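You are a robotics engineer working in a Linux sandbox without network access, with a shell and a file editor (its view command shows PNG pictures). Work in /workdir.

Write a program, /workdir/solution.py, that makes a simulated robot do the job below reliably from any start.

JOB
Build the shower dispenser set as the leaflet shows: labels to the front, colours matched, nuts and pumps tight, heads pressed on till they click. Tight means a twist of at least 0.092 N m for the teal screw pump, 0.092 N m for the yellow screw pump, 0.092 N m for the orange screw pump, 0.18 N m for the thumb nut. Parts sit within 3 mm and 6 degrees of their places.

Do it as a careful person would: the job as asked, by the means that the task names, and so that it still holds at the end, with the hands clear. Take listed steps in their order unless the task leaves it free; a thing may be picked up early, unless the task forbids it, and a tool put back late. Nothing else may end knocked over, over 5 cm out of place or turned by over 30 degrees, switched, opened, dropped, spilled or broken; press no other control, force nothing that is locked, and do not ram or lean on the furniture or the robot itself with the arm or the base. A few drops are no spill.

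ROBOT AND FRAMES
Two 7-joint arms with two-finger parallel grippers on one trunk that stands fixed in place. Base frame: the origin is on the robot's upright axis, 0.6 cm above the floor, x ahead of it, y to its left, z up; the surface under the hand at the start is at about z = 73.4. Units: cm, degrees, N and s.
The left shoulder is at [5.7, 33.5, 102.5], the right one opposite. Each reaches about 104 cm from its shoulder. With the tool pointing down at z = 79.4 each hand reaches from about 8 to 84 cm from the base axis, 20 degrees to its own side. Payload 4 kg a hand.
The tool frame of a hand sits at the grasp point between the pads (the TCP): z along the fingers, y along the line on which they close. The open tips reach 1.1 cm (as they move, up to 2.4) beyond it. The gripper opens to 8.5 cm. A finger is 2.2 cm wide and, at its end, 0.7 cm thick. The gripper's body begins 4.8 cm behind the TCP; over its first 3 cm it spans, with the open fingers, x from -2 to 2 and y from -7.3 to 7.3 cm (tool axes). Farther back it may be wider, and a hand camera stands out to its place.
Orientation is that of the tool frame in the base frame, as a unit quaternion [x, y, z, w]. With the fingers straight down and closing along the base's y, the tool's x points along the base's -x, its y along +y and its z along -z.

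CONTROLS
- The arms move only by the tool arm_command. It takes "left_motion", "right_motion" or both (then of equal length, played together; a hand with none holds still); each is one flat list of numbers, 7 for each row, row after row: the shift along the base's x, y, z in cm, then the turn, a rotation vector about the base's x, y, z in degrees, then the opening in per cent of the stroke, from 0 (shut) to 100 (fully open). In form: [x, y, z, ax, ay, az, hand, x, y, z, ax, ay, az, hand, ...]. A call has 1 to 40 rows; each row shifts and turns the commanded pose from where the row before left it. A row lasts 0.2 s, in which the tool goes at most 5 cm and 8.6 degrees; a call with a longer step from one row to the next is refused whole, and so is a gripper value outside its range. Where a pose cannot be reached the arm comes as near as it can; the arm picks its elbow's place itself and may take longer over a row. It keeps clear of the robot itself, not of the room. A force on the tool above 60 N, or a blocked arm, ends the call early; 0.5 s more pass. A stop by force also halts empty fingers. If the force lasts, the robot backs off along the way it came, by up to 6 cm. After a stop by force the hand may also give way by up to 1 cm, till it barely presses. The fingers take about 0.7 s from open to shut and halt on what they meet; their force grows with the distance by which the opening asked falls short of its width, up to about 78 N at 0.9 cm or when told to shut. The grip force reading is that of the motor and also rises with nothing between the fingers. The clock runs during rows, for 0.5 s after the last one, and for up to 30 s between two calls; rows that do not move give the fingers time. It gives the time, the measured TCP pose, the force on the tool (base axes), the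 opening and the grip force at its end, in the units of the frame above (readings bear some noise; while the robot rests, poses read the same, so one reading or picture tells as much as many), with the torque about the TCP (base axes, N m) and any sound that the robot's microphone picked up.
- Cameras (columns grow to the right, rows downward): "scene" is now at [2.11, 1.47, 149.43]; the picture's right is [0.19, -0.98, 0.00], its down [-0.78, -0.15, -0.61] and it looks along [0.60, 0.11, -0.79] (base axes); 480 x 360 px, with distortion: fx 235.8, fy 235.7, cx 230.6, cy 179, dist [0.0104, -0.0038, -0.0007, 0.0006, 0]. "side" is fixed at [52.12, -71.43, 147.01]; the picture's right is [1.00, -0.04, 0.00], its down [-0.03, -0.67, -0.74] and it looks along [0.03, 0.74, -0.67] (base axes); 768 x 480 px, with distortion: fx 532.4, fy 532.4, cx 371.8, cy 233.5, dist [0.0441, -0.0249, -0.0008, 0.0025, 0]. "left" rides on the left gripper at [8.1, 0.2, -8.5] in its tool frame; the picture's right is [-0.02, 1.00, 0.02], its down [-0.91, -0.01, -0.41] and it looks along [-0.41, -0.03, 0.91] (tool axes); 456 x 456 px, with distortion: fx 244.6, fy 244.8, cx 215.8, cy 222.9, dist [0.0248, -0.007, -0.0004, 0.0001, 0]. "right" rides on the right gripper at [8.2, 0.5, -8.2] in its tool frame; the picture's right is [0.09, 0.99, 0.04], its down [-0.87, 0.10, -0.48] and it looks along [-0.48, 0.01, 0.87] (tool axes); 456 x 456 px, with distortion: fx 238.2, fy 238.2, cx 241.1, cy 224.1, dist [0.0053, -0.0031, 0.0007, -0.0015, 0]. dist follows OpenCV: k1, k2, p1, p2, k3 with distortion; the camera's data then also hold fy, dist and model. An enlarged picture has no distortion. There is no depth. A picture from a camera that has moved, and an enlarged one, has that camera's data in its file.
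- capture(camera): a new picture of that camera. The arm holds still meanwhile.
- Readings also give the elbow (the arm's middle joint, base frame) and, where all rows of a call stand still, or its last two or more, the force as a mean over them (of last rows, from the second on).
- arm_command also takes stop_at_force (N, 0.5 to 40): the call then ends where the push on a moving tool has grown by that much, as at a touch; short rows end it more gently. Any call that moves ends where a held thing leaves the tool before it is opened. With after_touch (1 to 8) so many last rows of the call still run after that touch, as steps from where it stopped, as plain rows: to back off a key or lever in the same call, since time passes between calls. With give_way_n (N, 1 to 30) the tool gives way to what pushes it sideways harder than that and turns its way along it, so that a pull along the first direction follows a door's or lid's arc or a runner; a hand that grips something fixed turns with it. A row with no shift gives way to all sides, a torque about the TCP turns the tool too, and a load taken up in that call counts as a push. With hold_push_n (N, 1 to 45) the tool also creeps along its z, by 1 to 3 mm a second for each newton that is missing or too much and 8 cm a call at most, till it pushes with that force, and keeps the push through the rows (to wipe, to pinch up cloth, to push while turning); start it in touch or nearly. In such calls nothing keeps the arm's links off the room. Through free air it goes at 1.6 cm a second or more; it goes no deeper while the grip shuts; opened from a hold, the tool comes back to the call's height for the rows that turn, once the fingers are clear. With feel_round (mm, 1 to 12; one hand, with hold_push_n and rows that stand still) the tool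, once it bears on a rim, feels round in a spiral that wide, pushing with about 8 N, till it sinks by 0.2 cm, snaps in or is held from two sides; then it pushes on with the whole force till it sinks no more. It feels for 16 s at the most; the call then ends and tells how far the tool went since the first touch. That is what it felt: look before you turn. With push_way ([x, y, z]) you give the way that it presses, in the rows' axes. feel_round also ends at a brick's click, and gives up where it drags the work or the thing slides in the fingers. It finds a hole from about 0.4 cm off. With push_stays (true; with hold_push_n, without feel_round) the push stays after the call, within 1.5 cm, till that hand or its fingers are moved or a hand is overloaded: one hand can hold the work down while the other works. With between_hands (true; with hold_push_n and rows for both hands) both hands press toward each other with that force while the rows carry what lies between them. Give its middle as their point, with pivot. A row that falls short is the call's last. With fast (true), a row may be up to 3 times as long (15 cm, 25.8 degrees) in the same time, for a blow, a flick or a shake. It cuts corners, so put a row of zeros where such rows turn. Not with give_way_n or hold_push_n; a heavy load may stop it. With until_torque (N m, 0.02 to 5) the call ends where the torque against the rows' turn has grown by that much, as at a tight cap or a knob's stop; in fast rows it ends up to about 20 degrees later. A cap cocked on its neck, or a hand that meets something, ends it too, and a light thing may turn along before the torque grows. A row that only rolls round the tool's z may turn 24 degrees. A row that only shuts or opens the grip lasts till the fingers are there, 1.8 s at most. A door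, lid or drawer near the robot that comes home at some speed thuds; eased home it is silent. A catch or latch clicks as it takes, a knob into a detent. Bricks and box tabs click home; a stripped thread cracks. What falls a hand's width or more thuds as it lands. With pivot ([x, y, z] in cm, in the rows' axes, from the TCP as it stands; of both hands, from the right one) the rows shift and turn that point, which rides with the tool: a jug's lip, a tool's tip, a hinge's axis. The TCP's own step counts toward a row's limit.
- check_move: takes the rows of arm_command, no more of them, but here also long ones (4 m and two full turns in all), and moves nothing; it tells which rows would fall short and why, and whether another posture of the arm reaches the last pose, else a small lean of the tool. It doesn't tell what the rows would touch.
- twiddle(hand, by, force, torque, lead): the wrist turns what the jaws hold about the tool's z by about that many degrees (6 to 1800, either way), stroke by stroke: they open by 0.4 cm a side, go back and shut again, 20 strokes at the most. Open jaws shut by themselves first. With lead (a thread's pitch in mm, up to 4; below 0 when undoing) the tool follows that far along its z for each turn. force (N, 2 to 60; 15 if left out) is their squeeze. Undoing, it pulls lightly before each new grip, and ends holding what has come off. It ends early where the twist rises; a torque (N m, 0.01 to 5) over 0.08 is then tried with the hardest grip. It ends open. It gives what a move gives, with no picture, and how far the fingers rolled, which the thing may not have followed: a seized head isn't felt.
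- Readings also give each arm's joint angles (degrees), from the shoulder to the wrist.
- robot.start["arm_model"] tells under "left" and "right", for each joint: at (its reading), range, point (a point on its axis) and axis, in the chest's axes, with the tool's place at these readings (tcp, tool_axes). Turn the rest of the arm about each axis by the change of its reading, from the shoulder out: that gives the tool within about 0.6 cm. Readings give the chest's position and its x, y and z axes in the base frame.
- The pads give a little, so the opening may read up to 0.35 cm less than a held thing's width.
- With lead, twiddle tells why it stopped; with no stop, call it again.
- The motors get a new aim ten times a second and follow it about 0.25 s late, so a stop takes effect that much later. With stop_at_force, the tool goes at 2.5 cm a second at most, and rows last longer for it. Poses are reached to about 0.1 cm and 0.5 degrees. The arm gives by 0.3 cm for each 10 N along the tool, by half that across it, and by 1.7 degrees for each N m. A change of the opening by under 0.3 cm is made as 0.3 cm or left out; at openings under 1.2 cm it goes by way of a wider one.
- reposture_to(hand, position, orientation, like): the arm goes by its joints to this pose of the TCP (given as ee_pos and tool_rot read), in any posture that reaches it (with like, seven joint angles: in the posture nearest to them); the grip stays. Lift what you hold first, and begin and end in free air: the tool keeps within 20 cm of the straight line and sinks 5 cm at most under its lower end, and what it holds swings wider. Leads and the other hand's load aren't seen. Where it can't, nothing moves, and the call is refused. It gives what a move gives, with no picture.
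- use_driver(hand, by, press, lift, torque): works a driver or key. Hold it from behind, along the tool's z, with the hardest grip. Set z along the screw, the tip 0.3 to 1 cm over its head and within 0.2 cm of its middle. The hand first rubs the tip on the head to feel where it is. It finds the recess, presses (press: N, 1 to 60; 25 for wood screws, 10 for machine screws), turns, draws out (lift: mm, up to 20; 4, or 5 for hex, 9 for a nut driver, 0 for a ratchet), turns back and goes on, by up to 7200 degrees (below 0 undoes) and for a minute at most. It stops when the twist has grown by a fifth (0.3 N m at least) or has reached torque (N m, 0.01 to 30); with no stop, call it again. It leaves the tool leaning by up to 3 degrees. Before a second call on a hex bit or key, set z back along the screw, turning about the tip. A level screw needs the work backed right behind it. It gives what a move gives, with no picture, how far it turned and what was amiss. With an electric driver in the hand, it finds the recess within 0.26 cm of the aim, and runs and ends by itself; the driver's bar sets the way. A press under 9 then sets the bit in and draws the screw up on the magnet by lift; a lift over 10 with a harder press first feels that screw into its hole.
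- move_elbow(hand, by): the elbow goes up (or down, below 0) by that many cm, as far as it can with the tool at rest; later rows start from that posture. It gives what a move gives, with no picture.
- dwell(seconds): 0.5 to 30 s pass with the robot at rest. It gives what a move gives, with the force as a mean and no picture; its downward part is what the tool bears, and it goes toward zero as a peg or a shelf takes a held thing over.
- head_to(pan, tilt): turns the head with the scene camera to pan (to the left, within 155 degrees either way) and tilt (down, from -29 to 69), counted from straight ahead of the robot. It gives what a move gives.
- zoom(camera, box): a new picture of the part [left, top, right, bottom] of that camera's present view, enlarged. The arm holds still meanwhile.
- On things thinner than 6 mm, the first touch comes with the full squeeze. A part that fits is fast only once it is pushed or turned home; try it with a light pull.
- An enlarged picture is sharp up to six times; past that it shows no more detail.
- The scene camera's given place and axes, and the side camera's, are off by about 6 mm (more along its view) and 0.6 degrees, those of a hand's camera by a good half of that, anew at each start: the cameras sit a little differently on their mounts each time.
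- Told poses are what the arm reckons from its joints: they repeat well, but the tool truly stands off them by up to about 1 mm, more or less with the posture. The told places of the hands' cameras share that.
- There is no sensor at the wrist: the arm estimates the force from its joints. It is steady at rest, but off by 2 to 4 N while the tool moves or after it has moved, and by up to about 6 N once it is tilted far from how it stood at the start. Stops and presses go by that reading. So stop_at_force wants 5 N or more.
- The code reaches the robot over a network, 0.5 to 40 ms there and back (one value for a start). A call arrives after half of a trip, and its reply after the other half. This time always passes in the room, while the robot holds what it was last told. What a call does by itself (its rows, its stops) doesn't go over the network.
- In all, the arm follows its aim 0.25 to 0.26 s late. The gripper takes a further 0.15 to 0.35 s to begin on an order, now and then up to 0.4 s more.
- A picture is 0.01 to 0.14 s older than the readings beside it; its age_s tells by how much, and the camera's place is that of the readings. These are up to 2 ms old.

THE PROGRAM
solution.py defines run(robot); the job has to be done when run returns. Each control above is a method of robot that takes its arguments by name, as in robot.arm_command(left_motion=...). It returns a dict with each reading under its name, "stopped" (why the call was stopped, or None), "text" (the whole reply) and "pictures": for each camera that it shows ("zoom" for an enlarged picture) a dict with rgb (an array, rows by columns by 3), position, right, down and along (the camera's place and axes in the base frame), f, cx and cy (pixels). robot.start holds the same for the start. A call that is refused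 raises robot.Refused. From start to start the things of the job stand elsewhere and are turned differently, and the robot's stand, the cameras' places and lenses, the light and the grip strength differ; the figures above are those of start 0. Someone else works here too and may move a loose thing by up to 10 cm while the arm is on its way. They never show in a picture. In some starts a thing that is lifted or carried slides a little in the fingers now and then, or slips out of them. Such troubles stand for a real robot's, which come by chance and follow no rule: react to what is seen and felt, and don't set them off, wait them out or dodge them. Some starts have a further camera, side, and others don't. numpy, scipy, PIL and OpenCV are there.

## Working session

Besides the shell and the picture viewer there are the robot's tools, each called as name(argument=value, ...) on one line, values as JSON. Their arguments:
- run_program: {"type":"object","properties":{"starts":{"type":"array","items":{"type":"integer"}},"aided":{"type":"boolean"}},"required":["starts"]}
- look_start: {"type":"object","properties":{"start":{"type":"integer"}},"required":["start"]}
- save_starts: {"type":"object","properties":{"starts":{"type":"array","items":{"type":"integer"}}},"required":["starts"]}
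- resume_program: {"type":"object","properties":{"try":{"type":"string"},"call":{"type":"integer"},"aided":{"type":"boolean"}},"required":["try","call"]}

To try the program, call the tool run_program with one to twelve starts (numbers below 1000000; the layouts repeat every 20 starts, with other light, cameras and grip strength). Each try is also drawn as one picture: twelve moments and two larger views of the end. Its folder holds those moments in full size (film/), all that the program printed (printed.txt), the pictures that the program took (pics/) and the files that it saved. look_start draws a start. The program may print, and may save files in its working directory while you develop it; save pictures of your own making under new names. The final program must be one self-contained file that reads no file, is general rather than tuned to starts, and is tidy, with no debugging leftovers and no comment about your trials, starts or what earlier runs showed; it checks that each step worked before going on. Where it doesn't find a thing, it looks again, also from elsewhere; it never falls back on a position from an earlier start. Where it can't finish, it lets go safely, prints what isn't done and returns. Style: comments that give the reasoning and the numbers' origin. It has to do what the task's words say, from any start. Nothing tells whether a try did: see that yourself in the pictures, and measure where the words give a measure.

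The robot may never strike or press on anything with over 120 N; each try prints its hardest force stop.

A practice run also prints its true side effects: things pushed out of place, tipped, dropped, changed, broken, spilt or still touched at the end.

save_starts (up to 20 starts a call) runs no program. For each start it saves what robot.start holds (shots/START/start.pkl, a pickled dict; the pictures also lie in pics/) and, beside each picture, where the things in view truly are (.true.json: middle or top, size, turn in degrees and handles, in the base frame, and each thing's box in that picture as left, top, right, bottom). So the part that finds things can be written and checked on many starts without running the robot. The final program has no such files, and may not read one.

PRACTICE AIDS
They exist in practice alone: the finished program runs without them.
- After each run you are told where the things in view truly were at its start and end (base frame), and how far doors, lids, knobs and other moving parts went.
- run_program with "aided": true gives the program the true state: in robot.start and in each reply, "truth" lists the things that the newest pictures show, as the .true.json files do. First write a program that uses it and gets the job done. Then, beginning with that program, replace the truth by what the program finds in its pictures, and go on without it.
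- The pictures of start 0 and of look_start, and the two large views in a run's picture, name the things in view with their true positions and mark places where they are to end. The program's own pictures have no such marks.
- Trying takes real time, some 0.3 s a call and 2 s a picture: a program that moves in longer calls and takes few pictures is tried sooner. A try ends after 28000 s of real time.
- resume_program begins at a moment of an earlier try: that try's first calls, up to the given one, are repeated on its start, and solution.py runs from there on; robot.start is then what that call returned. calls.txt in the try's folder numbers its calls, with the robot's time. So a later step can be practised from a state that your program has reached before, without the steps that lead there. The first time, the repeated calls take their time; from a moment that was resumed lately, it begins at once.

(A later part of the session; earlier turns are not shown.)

View /workdir/pics/m.png

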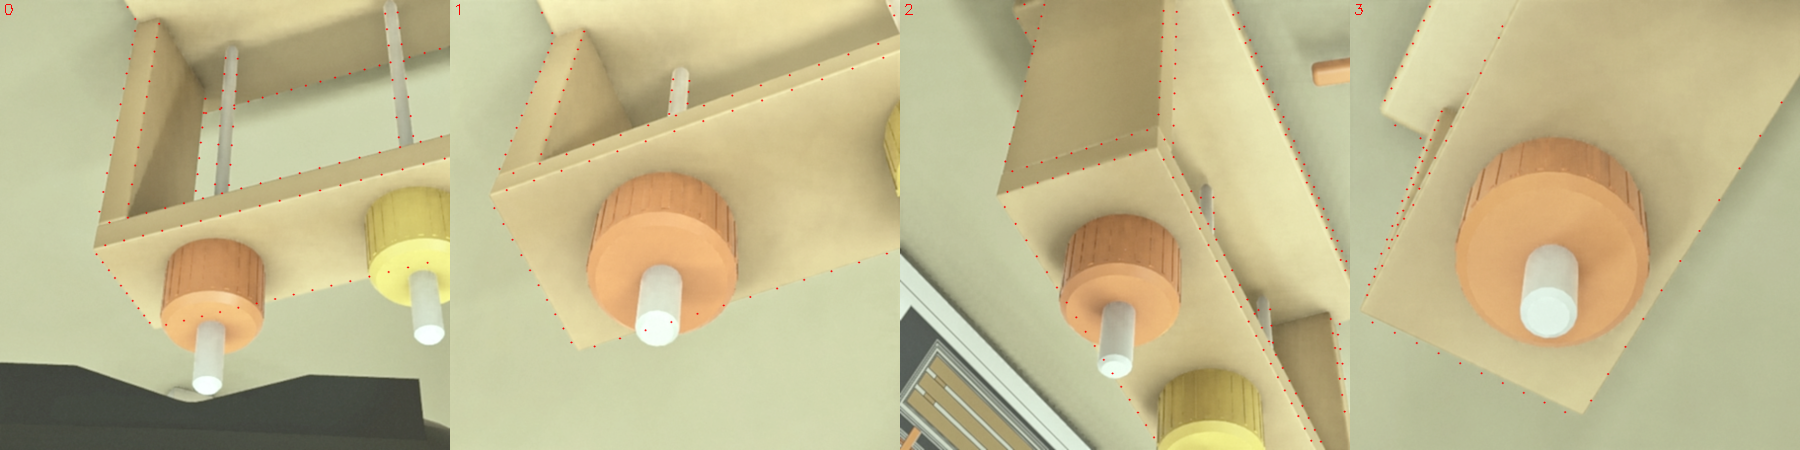

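```bash
cd /workdir && ls -la . src dev runs && cat src/a_core.py src/b_arm.py
```

```text
.:
total 96
drwxr-xr-x  8 agent agent  4096 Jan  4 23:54 .
drwxr-xr-x 22 root  root   4096 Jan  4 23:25 ..
drwxr-xr-x  2 agent agent  4096 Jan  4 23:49 dev
-rw-r--r--  1 agent agent   876 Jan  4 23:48 env.py
-rw-r--r--  1 agent agent   632 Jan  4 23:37 mont.py
drwxr-xr-x  2 agent agent  4096 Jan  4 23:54 pics
drwxr-xr-x 18 agent agent  4096 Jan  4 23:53 runs
drwxr-xr-x 27 agent agent  4096 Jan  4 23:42 shots
-rw-r--r--  1 agent agent 27238 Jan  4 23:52 solution.py
drwxr-xr-x  2 agent agent  4096 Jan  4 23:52 src
drwxr-xr-x  3 agent agent  4096 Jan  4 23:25 start0
-rw-r--r--  1 agent agent  1553 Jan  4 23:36 t2.py
-rw-r--r--  1 agent agent  1335 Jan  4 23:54 t3.py
-rw-r--r--  1 agent agent  2092 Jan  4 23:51 t4.py
-rw-r--r--  1 agent agent   403 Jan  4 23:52 t5.py
-rw-r--r--  1 agent agent  1941 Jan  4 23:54 t6.py
-rw-r--r--  1 agent agent   706 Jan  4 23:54 t7.py
-rw-r--r--  1 agent agent   899 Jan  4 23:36 tt.py

dev:
total 36
drwxr-xr-x 2 agent agent 4096 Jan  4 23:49 .
drwxr-xr-x 8 agent agent 4096 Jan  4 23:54 ..
-rw-r--r-- 1 agent agent 2837 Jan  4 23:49 ba.py
-rw-r--r-- 1 agent agent 1418 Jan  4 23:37 base0.py
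-rw-r--r-- 1 agent agent  843 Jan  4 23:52 cap1.py
-rw-r--r-- 1 agent agent 2496 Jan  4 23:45 cap2.py
-rw-r--r-- 1 agent agent  412 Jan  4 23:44 common.py
-rw-r--r-- 1 agent agent 5421 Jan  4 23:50 dims.py

runs:
total 72
drwxr-xr-x 18 agent agent 4096 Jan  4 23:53 .
drwxr-xr-x  8 agent agent 4096 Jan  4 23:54 ..
drwxr-xr-x  4 agent agent 4096 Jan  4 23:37 002_start0
drwxr-xr-x  4 agent agent 4096 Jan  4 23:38 003_start0
drwxr-xr-x  4 agent agent 4096 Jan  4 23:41 004_start14
drwxr-xr-x  4 agent agent 4096 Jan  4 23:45 006_start0
drwxr-xr-x  4 agent agent 4096 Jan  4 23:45 006_start15
drwxr-xr-x  4 agent agent 4096 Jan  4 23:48 007_start15
drwxr-xr-x  4 agent agent 4096 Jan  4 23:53 008_start0
drwxr-xr-x  4 agent agent 4096 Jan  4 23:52 008_start1
drwxr-xr-x  4 agent agent 4096 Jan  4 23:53 008_start2
drwxr-xr-x  4 agent agent 4096 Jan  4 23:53 008_start3
drwxr-xr-x  4 agent agent 4096 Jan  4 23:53 008_start4
drwxr-xr-x  4 agent agent 4096 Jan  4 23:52 008_start5
drwxr-xr-x  4 agent agent 4096 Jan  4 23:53 008_start6
drwxr-xr-x  4 agent agent 4096 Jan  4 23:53 008_start7
drwxr-xr-x  4 agent agent 4096 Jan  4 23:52 008_start8
drwxr-xr-x  4 agent agent 4096 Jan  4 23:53 008_start9

src:
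total 44
drwxr-xr-x 2 agent agent  4096 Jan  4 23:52 .
drwxr-xr-x 8 agent agent  4096 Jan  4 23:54 ..
-rw-r--r-- 1 agent agent  2593 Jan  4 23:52 a_core.py
-rw-r--r-- 1 agent agent  9499 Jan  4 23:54 b_arm.py
-rw-r--r-- 1 agent agent 13985 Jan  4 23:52 c_edges.py
-rw-r--r-- 1 agent agent   801 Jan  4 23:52 d_shapes.py
import copy
import functools
import itertools

import cv2
import numpy as np
from scipy.spatial.transform import Rotation

UP = np.array([0.0, 0.0, 1.0])
FINGERS_DOWN = np.diag([-1.0, 1.0, -1.0])


class Setback(Exception):
    """A step did not work out; it may be tried again."""


# ---------------------------------------------------------------- geometry

def wrap(angle, period=360.0):
    return (angle + period / 2) % period - period / 2


def norm(v):
    return np.linalg.norm(v, axis=-1)


def unit(v):
    return v / np.maximum(norm(v), 1e-9)[..., None]


def bearing(v):
    return float(np.degrees(np.arctan2(v[1], v[0])))


def heading(angle):
    return np.array([np.cos(np.radians(angle)), np.sin(np.radians(angle)), 0.0])


def turn(vector):
    """Matrix of a rotation vector in degrees."""
    return cv2.Rodrigues(np.radians(np.asarray(vector, float)))[0]


def turn_of(matrix):
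    return Rotation.from_matrix(matrix).as_rotvec(degrees=True)


def lean_of(axis):
    """The level rotation vector that takes the upright into this direction."""
    about = np.cross(UP, axis)
    return unit(about) * np.degrees(np.arctan2(norm(about), axis[2]))


class Pose:
    """A place and a rotation. a @ b chains two of them; a(points) maps points."""

    def __init__(self, p=(0, 0, 0), R=None):
        self.p = np.array(p, float)
        self.R = np.eye(3) if R is None else np.array(R, float)

    def __matmul__(self, other):
        return Pose(self(other.p), self.R @ other.R)

    def __call__(self, points):
        return np.asarray(points, float) @ self.R.T + self.p

    def inv(self):
        return Pose(-self.R.T @ self.p, self.R.T)

    def moved(self, shift):
        return Pose(self.p + shift, self.R)

    def raised(self, by):
        return self.moved(by * UP)

    def at_height(self, z):
        return self.raised(z - self.p[2])

    def turned(self, vector, about=None):
        about = self.p if about is None else about
        return Pose(about + turn(vector) @ (self.p - about), turn(vector) @ self.R)

    @property
    def yaw(self):
        return bearing(self.R[:, 0])

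    @property
    def tilt(self):
        return float(np.degrees(np.arccos(np.clip(self.R[2, 2], -1, 1))))


def upright(p, yaw=0.0):
    return Pose(p, turn(yaw * UP))


def tool_pose(p, yaw, lean=(0, 0, 0)):
    """Fingers down, the camera trailing behind the heading `yaw`, then leant over."""
    return Pose(p, turn(lean) @ turn(yaw * UP) @ FINGERS_DOWN)


def yaw_and_lean(pose):
    lean = lean_of(-pose.R[:, 2])
    return bearing(-(turn(-lean) @ pose.R)[:, 0]), lean


# ---------------------------------------------------------------- arms

STROKE = 8.5
ROW_CM, ROW_DEG, ROLL_DEG = 4.8, 8.3, 23.0      # just under the limits of a row


def tip_reach(width):
    """How far the finger tips stand beyond the TCP at this opening.

    Each finger rides on a 5.75 cm link; this gives the stated 1.1 cm open and 2.4 cm shut.
    """
    return np.sqrt(5.75 ** 2 - (width / 2 - 0.57) ** 2) - 3.3


class Link:
    """Passes calls to the robot and keeps its newest readings."""

    def __init__(self, robot):
        self.robot = robot
        self.now = dict(robot.start)

    def call(self, name, **arguments):
        try:
            reply = getattr(self.robot, name)(**arguments)
        except self.robot.Refused as refusal:
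            raise Setback(f"{name} was refused: {refusal}") from None
        self.now.update(reply)
        return reply


class Arm:
    """One arm with its gripper and camera."""

    def __init__(self, link, side):
        self.link, self.side = link, side
        self.sign = 1 if side == "left" else -1
        model = link.now["arm_model"][side]
        joints = np.array(model["point"])
        self.shoulder = joints[1] + link.now["chest position"]
        self.span = norm(joints[3] - joints[1]) + norm(joints[5] - joints[3])
        self.hand_length = norm(np.array(model["tcp"]) - joints[5])
        self.opening = STROKE
        picture = link.now["pictures"][side]
        self.lens = picture
        self.told_mount = self.pose.inv() @ told_pose(picture)
        self.correction = Pose()

    def reading(self, name):
        return np.array(self.link.now[f"{self.side}_{name}"], float)

    @property
    def pose(self):
        return Pose(self.reading("ee_pos"), Rotation.from_quat(self.reading("tool_rot")).as_matrix())

    @property
    def width(self):
        return float(self.reading("grip_width"))

    @property
    def mount(self):
        return self.told_mount @ self.correction

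    def wrist(self, pose):
        """The wrist joint as seen from the shoulder."""
        return pose.p - self.hand_length * pose.R[:, 2] - self.shoulder

    def slack(self, pose):
        """Centimetres by which the pose lies inside the arm's reach."""
        wrist = self.wrist(pose)
        # A nearly straight elbow tracks badly, and so does a wrist close over the shoulder.
        return min(self.span - 1.3 - norm(wrist), norm(wrist[:2]) - 17.0, norm(wrist) - 27.0)

    def roll(self, pose):
        """Where the last joint would stand in its range (0 to 360) with the elbow on top.

        Its two stops meet where the camera points back along the forearm.
        """
        return (yaw_and_lean(pose)[0] - bearing(self.wrist(pose))) % 360

    @property
    def roll_now(self):
        return 180 - self.sign * self.reading("joint angles")[6]

    def can_reach(self, pose, margin=25.0):
        return self.slack(pose) > 0 and margin < self.roll(pose) < 360 - margin

    def send(self, rows, **options):
        """Play rows of shift and turn; returns the last reply."""
        percent = float(np.clip(100 * self.opening / STROKE, 0, 100))
        for first in range(0, len(rows), 40):
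            flat = [float(x) for row in rows[first:first + 40] for x in (*row, percent)]
            reply = self.link.call("arm_command", **{f"{self.side}_motion": flat}, **options)
            if reply["stopped"]:
                break
        return reply

    def rows_through(self, poses, step=ROW_CM):
        """Rows along straight legs, each turning the way round that the wrist's stops allow."""
        rows, here, roll = [], self.pose, self.roll_now
        for there in poses:
            (yaw, lean), (end_yaw, end_lean) = yaw_and_lean(here), yaw_and_lean(there)
            swing = wrap(bearing(self.wrist(there)) - bearing(self.wrist(here)))
            spin = wrap(end_yaw - yaw)
            if abs(spin - swing) > 12:
                spin += 360 * round((self.roll(there) - (roll + spin - swing)) / 360)
            roll += spin - swing
            count = int(max(norm(there.p - here.p) / step, np.hypot(spin, norm(end_lean - lean)) / ROW_DEG)) + 1
            while True:
                path = [tool_pose(here.p + t * (there.p - here.p), yaw + t * spin, lean + t * (end_lean - lean))
                        for t in np.linspace(0, 1, count + 1)]
                leg = np.array([[*(b.p - a.p), *turn_of(b.R @ a.R.T)] for a, b in zip(path, path[1:])])
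                if norm(leg[:, 3:]).max() <= ROW_DEG + 0.2:
                    break
                count += 1
            # The arm follows a quarter second late: a still row keeps it from cutting the corner.
            rows += ([np.zeros(6)] if rows else []) + list(leg)
            here = there
        return rows

    def move(self, *poses, step=ROW_CM):
        """Go through the poses in free air."""
        reply = self.send(self.rows_through(poses, step))
        if reply["stopped"]:
            raise Setback(f"the {self.side} arm was stopped: {reply['stopped']}")
        if norm(self.pose.p - poses[-1].p) > 0.8 or norm(turn_of(self.pose.R @ poses[-1].R.T)) > 3:
            raise Setback(f"the {self.side} arm fell short of its aim")

    def settle(self, pose, within=0.04, tries=4):
        """Nudge the tool onto the pose: the joints stick, and a move ends about 0.1 cm off."""
        for _ in range(tries):
            miss = pose.p - self.pose.p
            twist = turn_of(pose.R @ self.pose.R.T)
            if norm(miss[:2]) < within and abs(miss[2]) < 2 * within and norm(twist) < 10 * within:
                return
            self.send([np.r_[miss, twist] * 0.8])

    def grip(self, width):
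        self.opening = float(np.clip(width, 0, STROKE))
        return self.send([np.zeros(6)])

    def photo(self, points=None):
        """A picture of the hand camera, enlarged so that these points fill it."""
        picture = take_picture(self.link, self.side, self.lens, self.pose @ self.mount, points)
        told = told_pose(picture)
        return View(picture, told @ self.correction, told @ self.told_mount.inv(), self.width)


# ---------------------------------------------------------------- pictures

def told_pose(picture):
    axes = np.array([picture["right"], picture["down"], picture["along"]]).T
    return Pose(picture["position"], Rotation.from_matrix(axes).as_matrix())


def take_picture(link, camera, lens, pose, points):
    """Enlarged pictures have no distortion, so the whole view is also taken as one."""
    size = np.array(lens["rgb"].shape[1::-1], float) - 1
    low, high = np.zeros(2), size
    if points is not None:
        seen = pose.inv()(points)
        pixels = seen[:, :2] / np.maximum(seen[:, 2:], 1.0) * lens["f"] + [lens["cx"], lens["cy"]]
        low, high = np.clip(pixels.min(0), 0, size), np.clip(pixels.max(0), 0, size)
    half = size / 2 * np.clip(((high - low) / size).max(), 1 / 6, 0.98)     # sharp up to six times
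    middle = np.clip((low + high) / 2, half, size - half)
    box = [float(x) for x in (*(middle - half), *(middle + half))]
    return link.call("zoom", camera=camera, box=box)["pictures"]["zoom"]


class View:
    """A picture with its camera and, for a hand camera, the tool's pose and opening."""

    def __init__(self, picture, pose, tool=None, width=None):
        self.rgb, self.f = picture["rgb"], picture["f"]
        self.centre = np.array([picture["cx"], picture["cy"]])
        self.pose, self.tool, self.width = pose, tool, width
        self.screens = []       # bodies that may hide what is looked for

    def edges(self):
        return Edges(self.rgb)

    def from_tool(self):
        """The same picture with the tool frame as its world."""
        view = copy.copy(self)
        view.pose, view.tool = self.tool.inv() @ self.pose, Pose()
        view.screens = [body.at(self.tool.inv() @ body.pose) for body in self.screens]
        return view

    def project(self, points):
        seen = (points - self.pose.p) @ self.pose.R
        return seen[..., :2] / np.maximum(seen[..., 2:], 0.5) * self.f + self.centre

    def on_level(self, pixels, z):
        """Where the rays through these pixels meet the height z."""
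        flat = (np.asarray(pixels, float) - self.centre) / self.f
        rays = np.concatenate([flat, np.ones_like(flat[..., :1])], -1) @ self.pose.R.T
        return self.pose.p + rays * ((z - self.pose.p[2]) / np.minimum(rays[..., 2:], -0.05))

    def shows(self, pixels, border=3):
        return ((pixels > border) & (pixels < np.array(self.rgb.shape[1::-1]) - 1 - border)).all(-1)


def mosaic(views):
    """Join enlarged pictures taken from one place into one."""
    f = min(view.f for view in views)
    corners = np.vstack([(np.array([[0, 0], view.rgb.shape[1::-1]]) - view.centre) * f / view.f for view in views])
    centre, size = -corners.min(0), tuple(np.ptp(corners, axis=0).astype(int))
    total = 0
    for view in views:
        rows, columns = (np.minimum(np.arange(n), np.arange(n)[::-1]) + 0.01 for n in view.rgb.shape[:2])
        weighted = np.dstack([view.rgb, np.ones(view.rgb.shape[:2])]) * np.outer(rows, columns)[..., None]
        warp = np.column_stack([np.eye(2) * f / view.f, centre - view.centre * f / view.f])
        total = total + cv2.warpAffine(weighted, warp, size)
    rgb = np.round(total[..., :3] / np.maximum(total[..., 3:], 1e-9)).astype(np.uint8)
    return View({"rgb": rgb, "f": f, "cx": centre[0], "cy": centre[1]}, views[0].pose)
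```

```bash
cd /workdir && cat src/c_edges.py src/d_shapes.py dev/common.py dev/cap1.py env.py tt.py mont.py
```

```text
# ---------------------------------------------------------------- edge models

class Shape:
    """A thing in its own frame: points on its edges, and solids that hide what lies behind them."""

    def __init__(self):
        self.samples = np.zeros((0, 11))        # place, direction, outward way, rounding, weight
        self.boxes, self.drums = [], []

    def _add(self, places, ways, weight, rounding=0.0, outward=(0, 0, 0)):
        count = len(places)
        for side in {rounding, -rounding}:
            columns = [places, np.broadcast_to(ways, (count, 3)), np.broadcast_to(outward, (count, 3)),
                       np.full((count, 1), side), np.full((count, 1), weight)]
            self.samples = np.vstack([self.samples, np.hstack(columns)])

    def line(self, a, b, count, weight=1.0, rounding=0.0, outward=(0, 0, 0)):
        """A straight edge. With a rounding, a to b is the axis of a rod whose outline is meant."""
        a, b = np.array(a, float), np.array(b, float)
        places = a + np.outer((np.arange(count) + 0.7) / (count + 0.4), b - a)
        self._add(places, unit(b - a), weight, rounding, unit(np.array(outward, float)))

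    def frame(self, half_x, half_y, z, counts, at=(0, 0), weight=1.0, rounding=0.0, facing=1):
        """Four level edges; rounded ones belong to the top (facing 1) or the foot (-1) of a block."""
        half_x, half_y, z = half_x - rounding, half_y - rounding, z - facing * rounding
        x, y = at
        for s in (-1, 1):
            self.line((x - half_x, y + s * half_y, z), (x + half_x, y + s * half_y, z), counts[0],
                      weight, rounding, (0, s, facing))
            self.line((x + s * half_x, y - half_y, z), (x + s * half_x, y + half_y, z), counts[1],
                      weight, rounding, (s, 0, facing))

    def ring(self, radius, z, count, at=(0, 0), weight=1.0):
        angles = 2 * np.pi * np.arange(count) / count
        spokes = np.stack([np.cos(angles), np.sin(angles), 0 * angles], 1)
        self._add(spokes * radius + [*at, z], np.cross(UP, spokes), weight)

    def box(self, half_x, half_y, foot, top, at=(0, 0)):
        self.boxes.append(np.array([[at[0] - half_x, at[1] - half_y, foot], [at[0] + half_x, at[1] + half_y, top]]))

    def drum(self, radius, foot, top, count, at=(0, 0), weight=1.0):
        """An upright cylinder: a solid, and its two flanks as edges."""
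        self.drums.append((np.array(at, float), radius, foot, top))
        self.line((*at, foot), (*at, top), count, weight, radius)

    def hides(self, points, eye, swell=-0.03):
        """Which points have one of the solids, grown by `swell`, between them and the eye."""
        ray = eye - points
        ray[np.abs(ray) < 1e-9] = 1e-9
        hidden = np.zeros(len(points), bool)
        for low, high in self.boxes:
            a, b = (low - swell - points) / ray, (high + swell - points) / ray
            hidden |= np.maximum(np.minimum(a, b).max(1), 0) < np.minimum(np.maximum(a, b).min(1), 1)
        for at, radius, foot, top in self.drums:
            off, flat = points[:, :2] - at, (ray[:, :2] ** 2).sum(1)
            nearest = -(off * ray[:, :2]).sum(1) / flat
            half = np.sqrt(np.maximum(nearest ** 2 - ((off ** 2).sum(1) - (radius + swell) ** 2) / flat, 0))
            a, b = (foot - swell - points[:, 2]) / ray[:, 2], (top + swell - points[:, 2]) / ray[:, 2]
            enter = np.maximum(np.maximum(nearest - half, np.minimum(a, b)), 0)
            hidden |= enter < np.minimum(np.minimum(nearest + half, np.maximum(a, b)), 1)
        return hidden

    def outline(self, eye):
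        """Places, directions and weights of the edges as seen from the eye; hidden ones weigh nothing."""
        places, ways, outward = self.samples[:, 0:3], self.samples[:, 3:6], self.samples[:, 6:9]
        rounding, weights = self.samples[:, 9:10], self.samples[:, 10]
        offset = rounding * unit(np.cross(ways, eye - places))
        outermost = (offset * outward).sum(1) >= 0.7 * norm(offset) * norm(outward)
        places = places + offset
        return places, ways, weights * (outermost & ~self.hides(places, eye))


class Body:
    """A shape at a pose and a size."""

    def __init__(self, shape, pose, size=1.0):
        self.shape, self.pose, self.size = shape, pose, size

    def __call__(self, points):
        return self.pose(np.asarray(points, float) * self.size)

    def local(self, points):
        return self.pose.inv()(points) / self.size

    def at(self, pose):
        return Body(self.shape, pose, self.size)

    def hides(self, points, eye, swell):
        return self.shape.hides(self.local(points), self.local(eye), swell)

    def trace(self, view, others=()):
        """The edges in a view: places, pixels, normals in the picture and weights (0 where hidden)."""
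        places, ways, weights = self.shape.outline(self.local(view.pose.p))
        places = self(places)
        pixels = view.project(places)
        along = unit(view.project(places + 0.01 * ways @ self.pose.R.T) - pixels)
        for other in others:
            weights = weights * ~other.hides(places, view.pose.p, 0.05)
        return places, pixels, along[:, ::-1] * [1, -1], weights * view.shows(pixels)


def sample(image, pixels):
    """Values of an image at an array of pixel places, 0 outside it."""
    flat = np.asarray(pixels, np.float32).reshape(-1, 2)
    count = len(flat)
    rows = np.resize(flat, (count // 1024 + 1, 1024, 2))        # remap wants a map of modest sides
    values = cv2.remap(image, rows, None, cv2.INTER_LINEAR)
    return values.reshape(-1, *image.shape[2:])[:count].reshape(pixels.shape[:-1] + image.shape[2:])


class Edges:
    """Colour gradients of a picture, with the level below which they are only grain."""

    def __init__(self, rgb):
        smooth = cv2.GaussianBlur(rgb.astype(np.float32), (0, 0), 0.8)
        self.dx = cv2.Sobel(smooth, cv2.CV_32F, 1, 0, scale=1 / 8)
        self.dy = cv2.Sobel(smooth, cv2.CV_32F, 0, 1, scale=1 / 8)
        self.grain = 1.0 + 1.5 * float(np.median(norm(self.dx[::4, ::4])))
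        self.fields = {}

    def nearest(self, pixels, normals, reach):
        """Along each normal: the way to the likeliest edge within reach, and its clearness (0 to 1)."""
        steps = np.arange(-np.ceil(reach) - 1, np.ceil(reach) + 2)
        along = normals[:, ::-1] * [1, -1]
        spots = (pixels[:, None, None] + steps[:, None, None] * normals[:, None, None]
                 + np.array([-2.0, 0, 2.0])[:, None] * along[:, None, None])
        dx, dy = sample(self.dx, spots).mean(2), sample(self.dy, spots).mean(2)
        across = norm(dx * normals[:, None, :1] + dy * normals[:, None, 1:])
        askew = norm(dx * along[:, None, :1] + dy * along[:, None, 1:])[:, 1:-1]
        before, peak, after = across[:, :-2], across[:, 1:-1], across[:, 2:]
        clear = peak ** 2 / (peak ** 2 + (1.5 * self.grain) ** 2) * ((peak >= before) & (peak > after))
        # A sharpened picture rings beside strong edges, so much weaker neighbours count for less.
        clear *= (askew < 0.5 * peak) * np.minimum(1, 3 * peak / (peak.max(1, keepdims=True) + 1e-6))
        best = np.argmax(clear * np.exp(-(steps[1:-1] / reach) ** 2), 1)
        rows = np.arange(len(best))
        a, b, c = before[rows, best], peak[rows, best], after[rows, best]
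        return steps[best + 1] + np.clip((c - a) / np.maximum(2 * (2 * b - a - c), 1e-6), -1, 1), clear[rows, best]

    def field(self, blur):
        """Thin edges as vectors at twice their angle, spread by `blur` pixels and at most 1 long."""
        if 0 not in self.fields:
            xx, yy, xy = (self.dx ** 2).sum(2), (self.dy ** 2).sum(2), (self.dx * self.dy).sum(2)
            doubled = np.dstack([xx - yy, 2 * xy])
            power = norm(doubled)
            angle = np.arctan2(doubled[..., 1], doubled[..., 0]) / 2
            here = np.dstack(np.meshgrid(*map(np.arange, power.shape[::-1])))
            normal = np.dstack([np.cos(angle), np.sin(angle)])
            ridge = (power >= sample(power, here + normal)) & (power > sample(power, here - normal))
            self.fields[0] = (doubled * (ridge / (power + (2 * self.grain) ** 2))[..., None]).astype(np.float32)
        blur = round(max(blur, 1.0), 1)
        if blur not in self.fields:
            spread = cv2.GaussianBlur(self.fields[0], (0, 0), blur) * np.float32(blur * 2.5)
            self.fields[blur] = spread / np.maximum(norm(spread), 1)[..., None]
        return self.fields[blur]


# ---------------------------------------------------------------- fitting a body to pictures
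#
# A "doubt" lists how far off a first guess may be: shifts along x, y, z (cm), turns about
# x, y, z (degrees) and the size (a fraction). A zero keeps that figure as it is.

def changed(body, change, pivot):
    return Body(body.shape, body.pose.turned(change[3:6], pivot).moved(change[:3]), body.size * (1 + change[6]))


def pixels_per_cm(view, places):
    return view.f / max(float(np.median((places - view.pose.p) @ view.pose.R[:, 2])), 1.0)


def match(body, view, changes, pivot, blur, paint=None, most=160):
    """How well the body, changed in each of these ways, lies on edges (and on its own colour)."""
    places, _, normals, weights = body.trace(view, view.screens)
    chosen = np.flatnonzero(weights)
    if len(chosen) < 8:
        return np.zeros(len(changes))
    chosen = chosen[np.linspace(0, len(chosen) - 1, min(most, len(chosen))).astype(int)]
    turns = Rotation.from_rotvec(changes[:, 3:6], degrees=True).as_matrix().transpose(0, 2, 1)

    def spots(points):
        grown = (points - body.pose.p) * (1 + changes[:, 6, None, None]) + body.pose.p
        return view.project((grown - pivot) @ turns + pivot + changes[:, None, :3])

    x, y = normals[chosen].T
    field = sample(view.edges.field(blur * pixels_per_cm(view, places[chosen])), spots(places[chosen]))
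    agreement = np.maximum(field[..., 0] * (x * x - y * y) + field[..., 1] * 2 * x * y, 0)
    score = agreement @ weights[chosen] / weights[chosen].sum()
    if paint:
        score = (score + sample(view.paint(paint), spots(body(body.shape.core))).mean(1)) / 2
    return score


def search(body, views, doubt, pivot, paint, count=1200):
    """The best few poses within the doubt: random tries, narrowed round the best as the blur shrinks."""
    radius = np.percentile(norm(body(body.shape.samples[:, :3]) - pivot), 80)
    lever = np.array([1, 1, 1, *[np.radians(radius)] * 3, radius])      # cm that a unit of each change moves an edge
    finest = 1.2 / max(pixels_per_cm(view, body.pose.p[None]) for view in views)
    blur = max((doubt * lever).max() / 7, finest)
    random = np.random.default_rng(0)
    changes = np.vstack([np.zeros(7), random.uniform(-1, 1, (2 * count, 7)) * doubt])
    for _ in range(2 + int(np.log(blur / finest) / np.log(1.6) + 0.99)):
        scores = sum(match(body, view, changes, pivot, max(blur, finest), paint) for view in views)
        best = []
        for change in changes[np.argsort(-scores)[:300]]:
            if len(best) < 12 and all(norm((change - other) * lever) > blur for other in best):
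                best.append(change)
        steps = random.normal(size=(count, 7)) * np.minimum(doubt / 2, blur / lever) * random.uniform(0.3, 1.3, (count, 1))
        changes = np.clip(np.vstack([best, np.resize(best, (count, 7)) + steps]), -1.3 * doubt, 1.3 * doubt)
        blur = max(blur / 1.6, 0.7 * finest)
    distinct = [change for change in best if norm((change - best[0]) * lever) > 2.5 * finest]
    return best[:1] + distinct[:2]


def polish(body, views, doubt, pivot, change):
    """Robust least squares on the nearest edges. Returns the body and the share of its edges found."""
    free = doubt > 0
    for reach in (4, 3, 2, 2):
        now = changed(body, change, pivot)
        rows, misses, trust, total = [], [], [], 0.0
        for view in views:
            places, pixels, normals, weights = now.trace(view, view.screens)
            places, pixels, normals, weights = (a[weights > 0] for a in (places, pixels, normals, weights))
            if len(places) < 8:
                continue
            miss, clear = view.edges.nearest(pixels, normals, reach)
            slant = -((pixels - view.centre) * normals).sum(1, keepdims=True)
            depth = (places - view.pose.p) @ view.pose.R[:, 2:]
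            pull = np.hstack([view.f * normals, slant]) @ view.pose.R.T / depth
            # One unit of misfit: a pixel, or the 0.02 cm to which models and arm poses are good.
            unit_miss = max(1.0, 0.02 * pixels_per_cm(view, places))
            rows.append(np.hstack([pull, np.radians(np.cross(places - pivot - change[:3], pull)),
                                   (pull * (places - now.pose.p)).sum(1, keepdims=True)])[:, free] / unit_miss)
            misses.append(miss / unit_miss)
            trust.append(weights * clear)
            total += weights.sum()
        if not rows:
            return body, 0.0
        rows, misses, trust = np.vstack(rows), np.concatenate(misses), np.concatenate(trust)
        prior = 1 / doubt[free] ** 2
        step = np.zeros(free.sum())
        for _ in range(6):
            weights = trust / (1 + ((misses - rows @ step) / (0.6 * reach)) ** 2) ** 2
            step = np.linalg.solve(rows.T @ (rows * weights[:, None]) + np.diag(prior),
                                   rows.T @ (weights * misses) - prior * change[free])
        change = change.copy()
        change[free] += step
    return changed(body, change, pivot), float(weights.sum() / total)


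def align(body, views, doubt, pivot=None, paint=None):
    """Fit a body to the views. Returns it with the share of its edges that were found."""
    doubt = np.array(doubt, float)
    pivot = body.pose.p if pivot is None else np.asarray(pivot, float)
    return max((polish(body, views, doubt, pivot, change) for change in search(body, views, doubt, pivot, paint)),
               key=lambda fitted: fitted[1])


# ---------------------------------------------------------------- the things

def pads_shape(width):
    """The edges of both finger pads that the hand's own camera sees, in the tool frame."""
    shape, tip = Shape(), tip_reach(width)
    heel, bend = tip - 3.75, tip - 0.5
    for side in (-1, 1):
        face, seam, back = (side * (width / 2 + depth) for depth in (0, 0.16, 0.665))
        for x, y in ((1.095, seam), (1.095, back), (-1.11, face)):
            shape.line((x, y, heel), (x, y, bend), 20)
        shape.line((-0.6, face, tip), (0.6, face, tip), 10)
        shape.line((0.595, face, bend), (0.595, back, bend), 10, 1, 0.5, (1, 0, 1))
        shape.line((1.095, seam, heel), (1.095, back, heel), 10)
        shape.line((-1.11, face, heel), (-1.11, seam, heel), 3)
    return shape

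import pickle, time
def dumpv(v):
    return dict(rgb=v.rgb,f=v.f,cx=v.centre[0],cy=v.centre[1],p=v.pose.p,R=v.pose.R,tp=None if v.tool is None else v.tool.p,tR=None if v.tool is None else v.tool.R,w=v.width)
def loadv(d):
    return View(d,Pose(d['p'],d['R']),None if d['tp'] is None else Pose(d['tp'],d['tR']),d['w'])
def cube(c,r):
    return np.array(c)+np.array(list(itertools.product((-1,1),repeat=3)))*r
def run(robot):
    link=Link(robot); arms=[Arm(link,'left'),Arm(link,'right')]
    out={'truth':list(robot.start['truth']),'over':[],'fing':{}}
    for a in arms:
        vs=[]
        for k in range(2):
            z=tip_reach(a.width)
            for s in (1,-1):
                vs.append(dumpv(a.photo(a.pose(cube([0,s*(a.width/2+0.3),z-1.9],np.array([1.7,1.0,2.4]))))))
            if k==0: a.move(a.pose.at_height(104),tool_pose([20,a.sign*68,102],a.sign*120))
        out['fing'][a.side]=vs
    link.call('head_to',pan=10,tilt=56)
    for y0 in (80,170):
        for x0 in (45,165,285):
            q=link.call('zoom',camera='scene',box=[x0,y0,x0+136,y0+102])
            out['truth']+=q['truth']
            q=q['pictures']['zoom']
            out['over'].append(dumpv(View(q,told_pose(q))))
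    pickle.dump(out,open('cap.pkl','wb'))
import glob,sys
for _f in sorted(glob.glob('/workdir/src/*.py'))+['/workdir/dev/common.py']:
    exec(compile(open(_f).read(),_f,'exec'))
def sheet(ims,out='pics/m.png',cols=4,size=None,labels=None):
    ims=[cv2.resize(i,(size,int(size*i.shape[0]/i.shape[1])),interpolation=cv2.INTER_AREA if size<i.shape[1] else cv2.INTER_CUBIC) if size else i for i in ims]
    w=max(i.shape[1] for i in ims);h=max(i.shape[0] for i in ims)
    W=np.zeros((h*((len(ims)+cols-1)//cols),w*min(cols,len(ims)),3),np.uint8)
    for k,i in enumerate(ims):
        i=np.ascontiguousarray(i).copy(); cv2.putText(i,str(labels[k] if labels else k),(3,14),0,0.5,(255,0,0),1)
        W[k//cols*h:k//cols*h+i.shape[0],k%cols*w:k%cols*w+i.shape[1]]=i
    cv2.imwrite(out,W[...,::-1])
def gam(i,g=0.6): return (255*(i/255.)**g).astype(np.uint8)
np.set_printoptions(precision=3,suppress=True,linewidth=170)
import json,glob,pickle
import numpy as np
def truth(s):
    d={}
    for f in sorted(glob.glob(f'shots/{s}/pics/*.true.json')):
        for t in json.load(open(f))['things']:
            d[(t['name'],tuple(t['centre']))]=t
    return list(d.values())
if __name__=='__main__':
    st=pickle.load(open('shots/0/start.pkl','rb'))
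    for k,v in st.items():
        if k=='pictures':
            for c,p in v.items(): print(c,{a:(b if a!='rgb' else b.shape) for a,b in p.items()})
        else: print(k,v)
    for s in range(20):
        st=pickle.load(open(f'shots/{s}/start.pkl','rb'))
        print('---',s,list(st['pictures']),st['left_ee_pos'],st['right_ee_pos'],st.get('head pan, tilt'))
        for t in truth(s): print('   ',t['name'],t['centre'],t['size'],t['yaw'],t['tilt'],t['foot_top_z'],{k:v for k,v in t.items() if k not in('name','centre','size','yaw','tilt','foot_top_z','box')} or '')
import sys,glob
from PIL import Image, ImageDraw
def mont(files,out,cols=3,size=None):
    ims=[Image.open(f).convert('RGB') for f in files]
    if size: ims=[i.resize((size,int(size*i.height/i.width)),Image.LANCZOS) for i in ims]
    w=max(i.width for i in ims);h=max(i.height for i in ims)
    W=Image.new('RGB',(w*min(cols,len(ims)),h*((len(ims)+cols-1)//cols)))
    for k,i in enumerate(ims):
        ImageDraw.Draw(i).text((3,3),files[k].split('/')[-1],fill=(255,0,0))
        W.paste(i,(k%cols*w,k//cols*h))
    W.save(out)
if __name__=='__main__':
    mont(sys.argv[4:],sys.argv[1],int(sys.argv[2]),int(sys.argv[3]) or None)
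```

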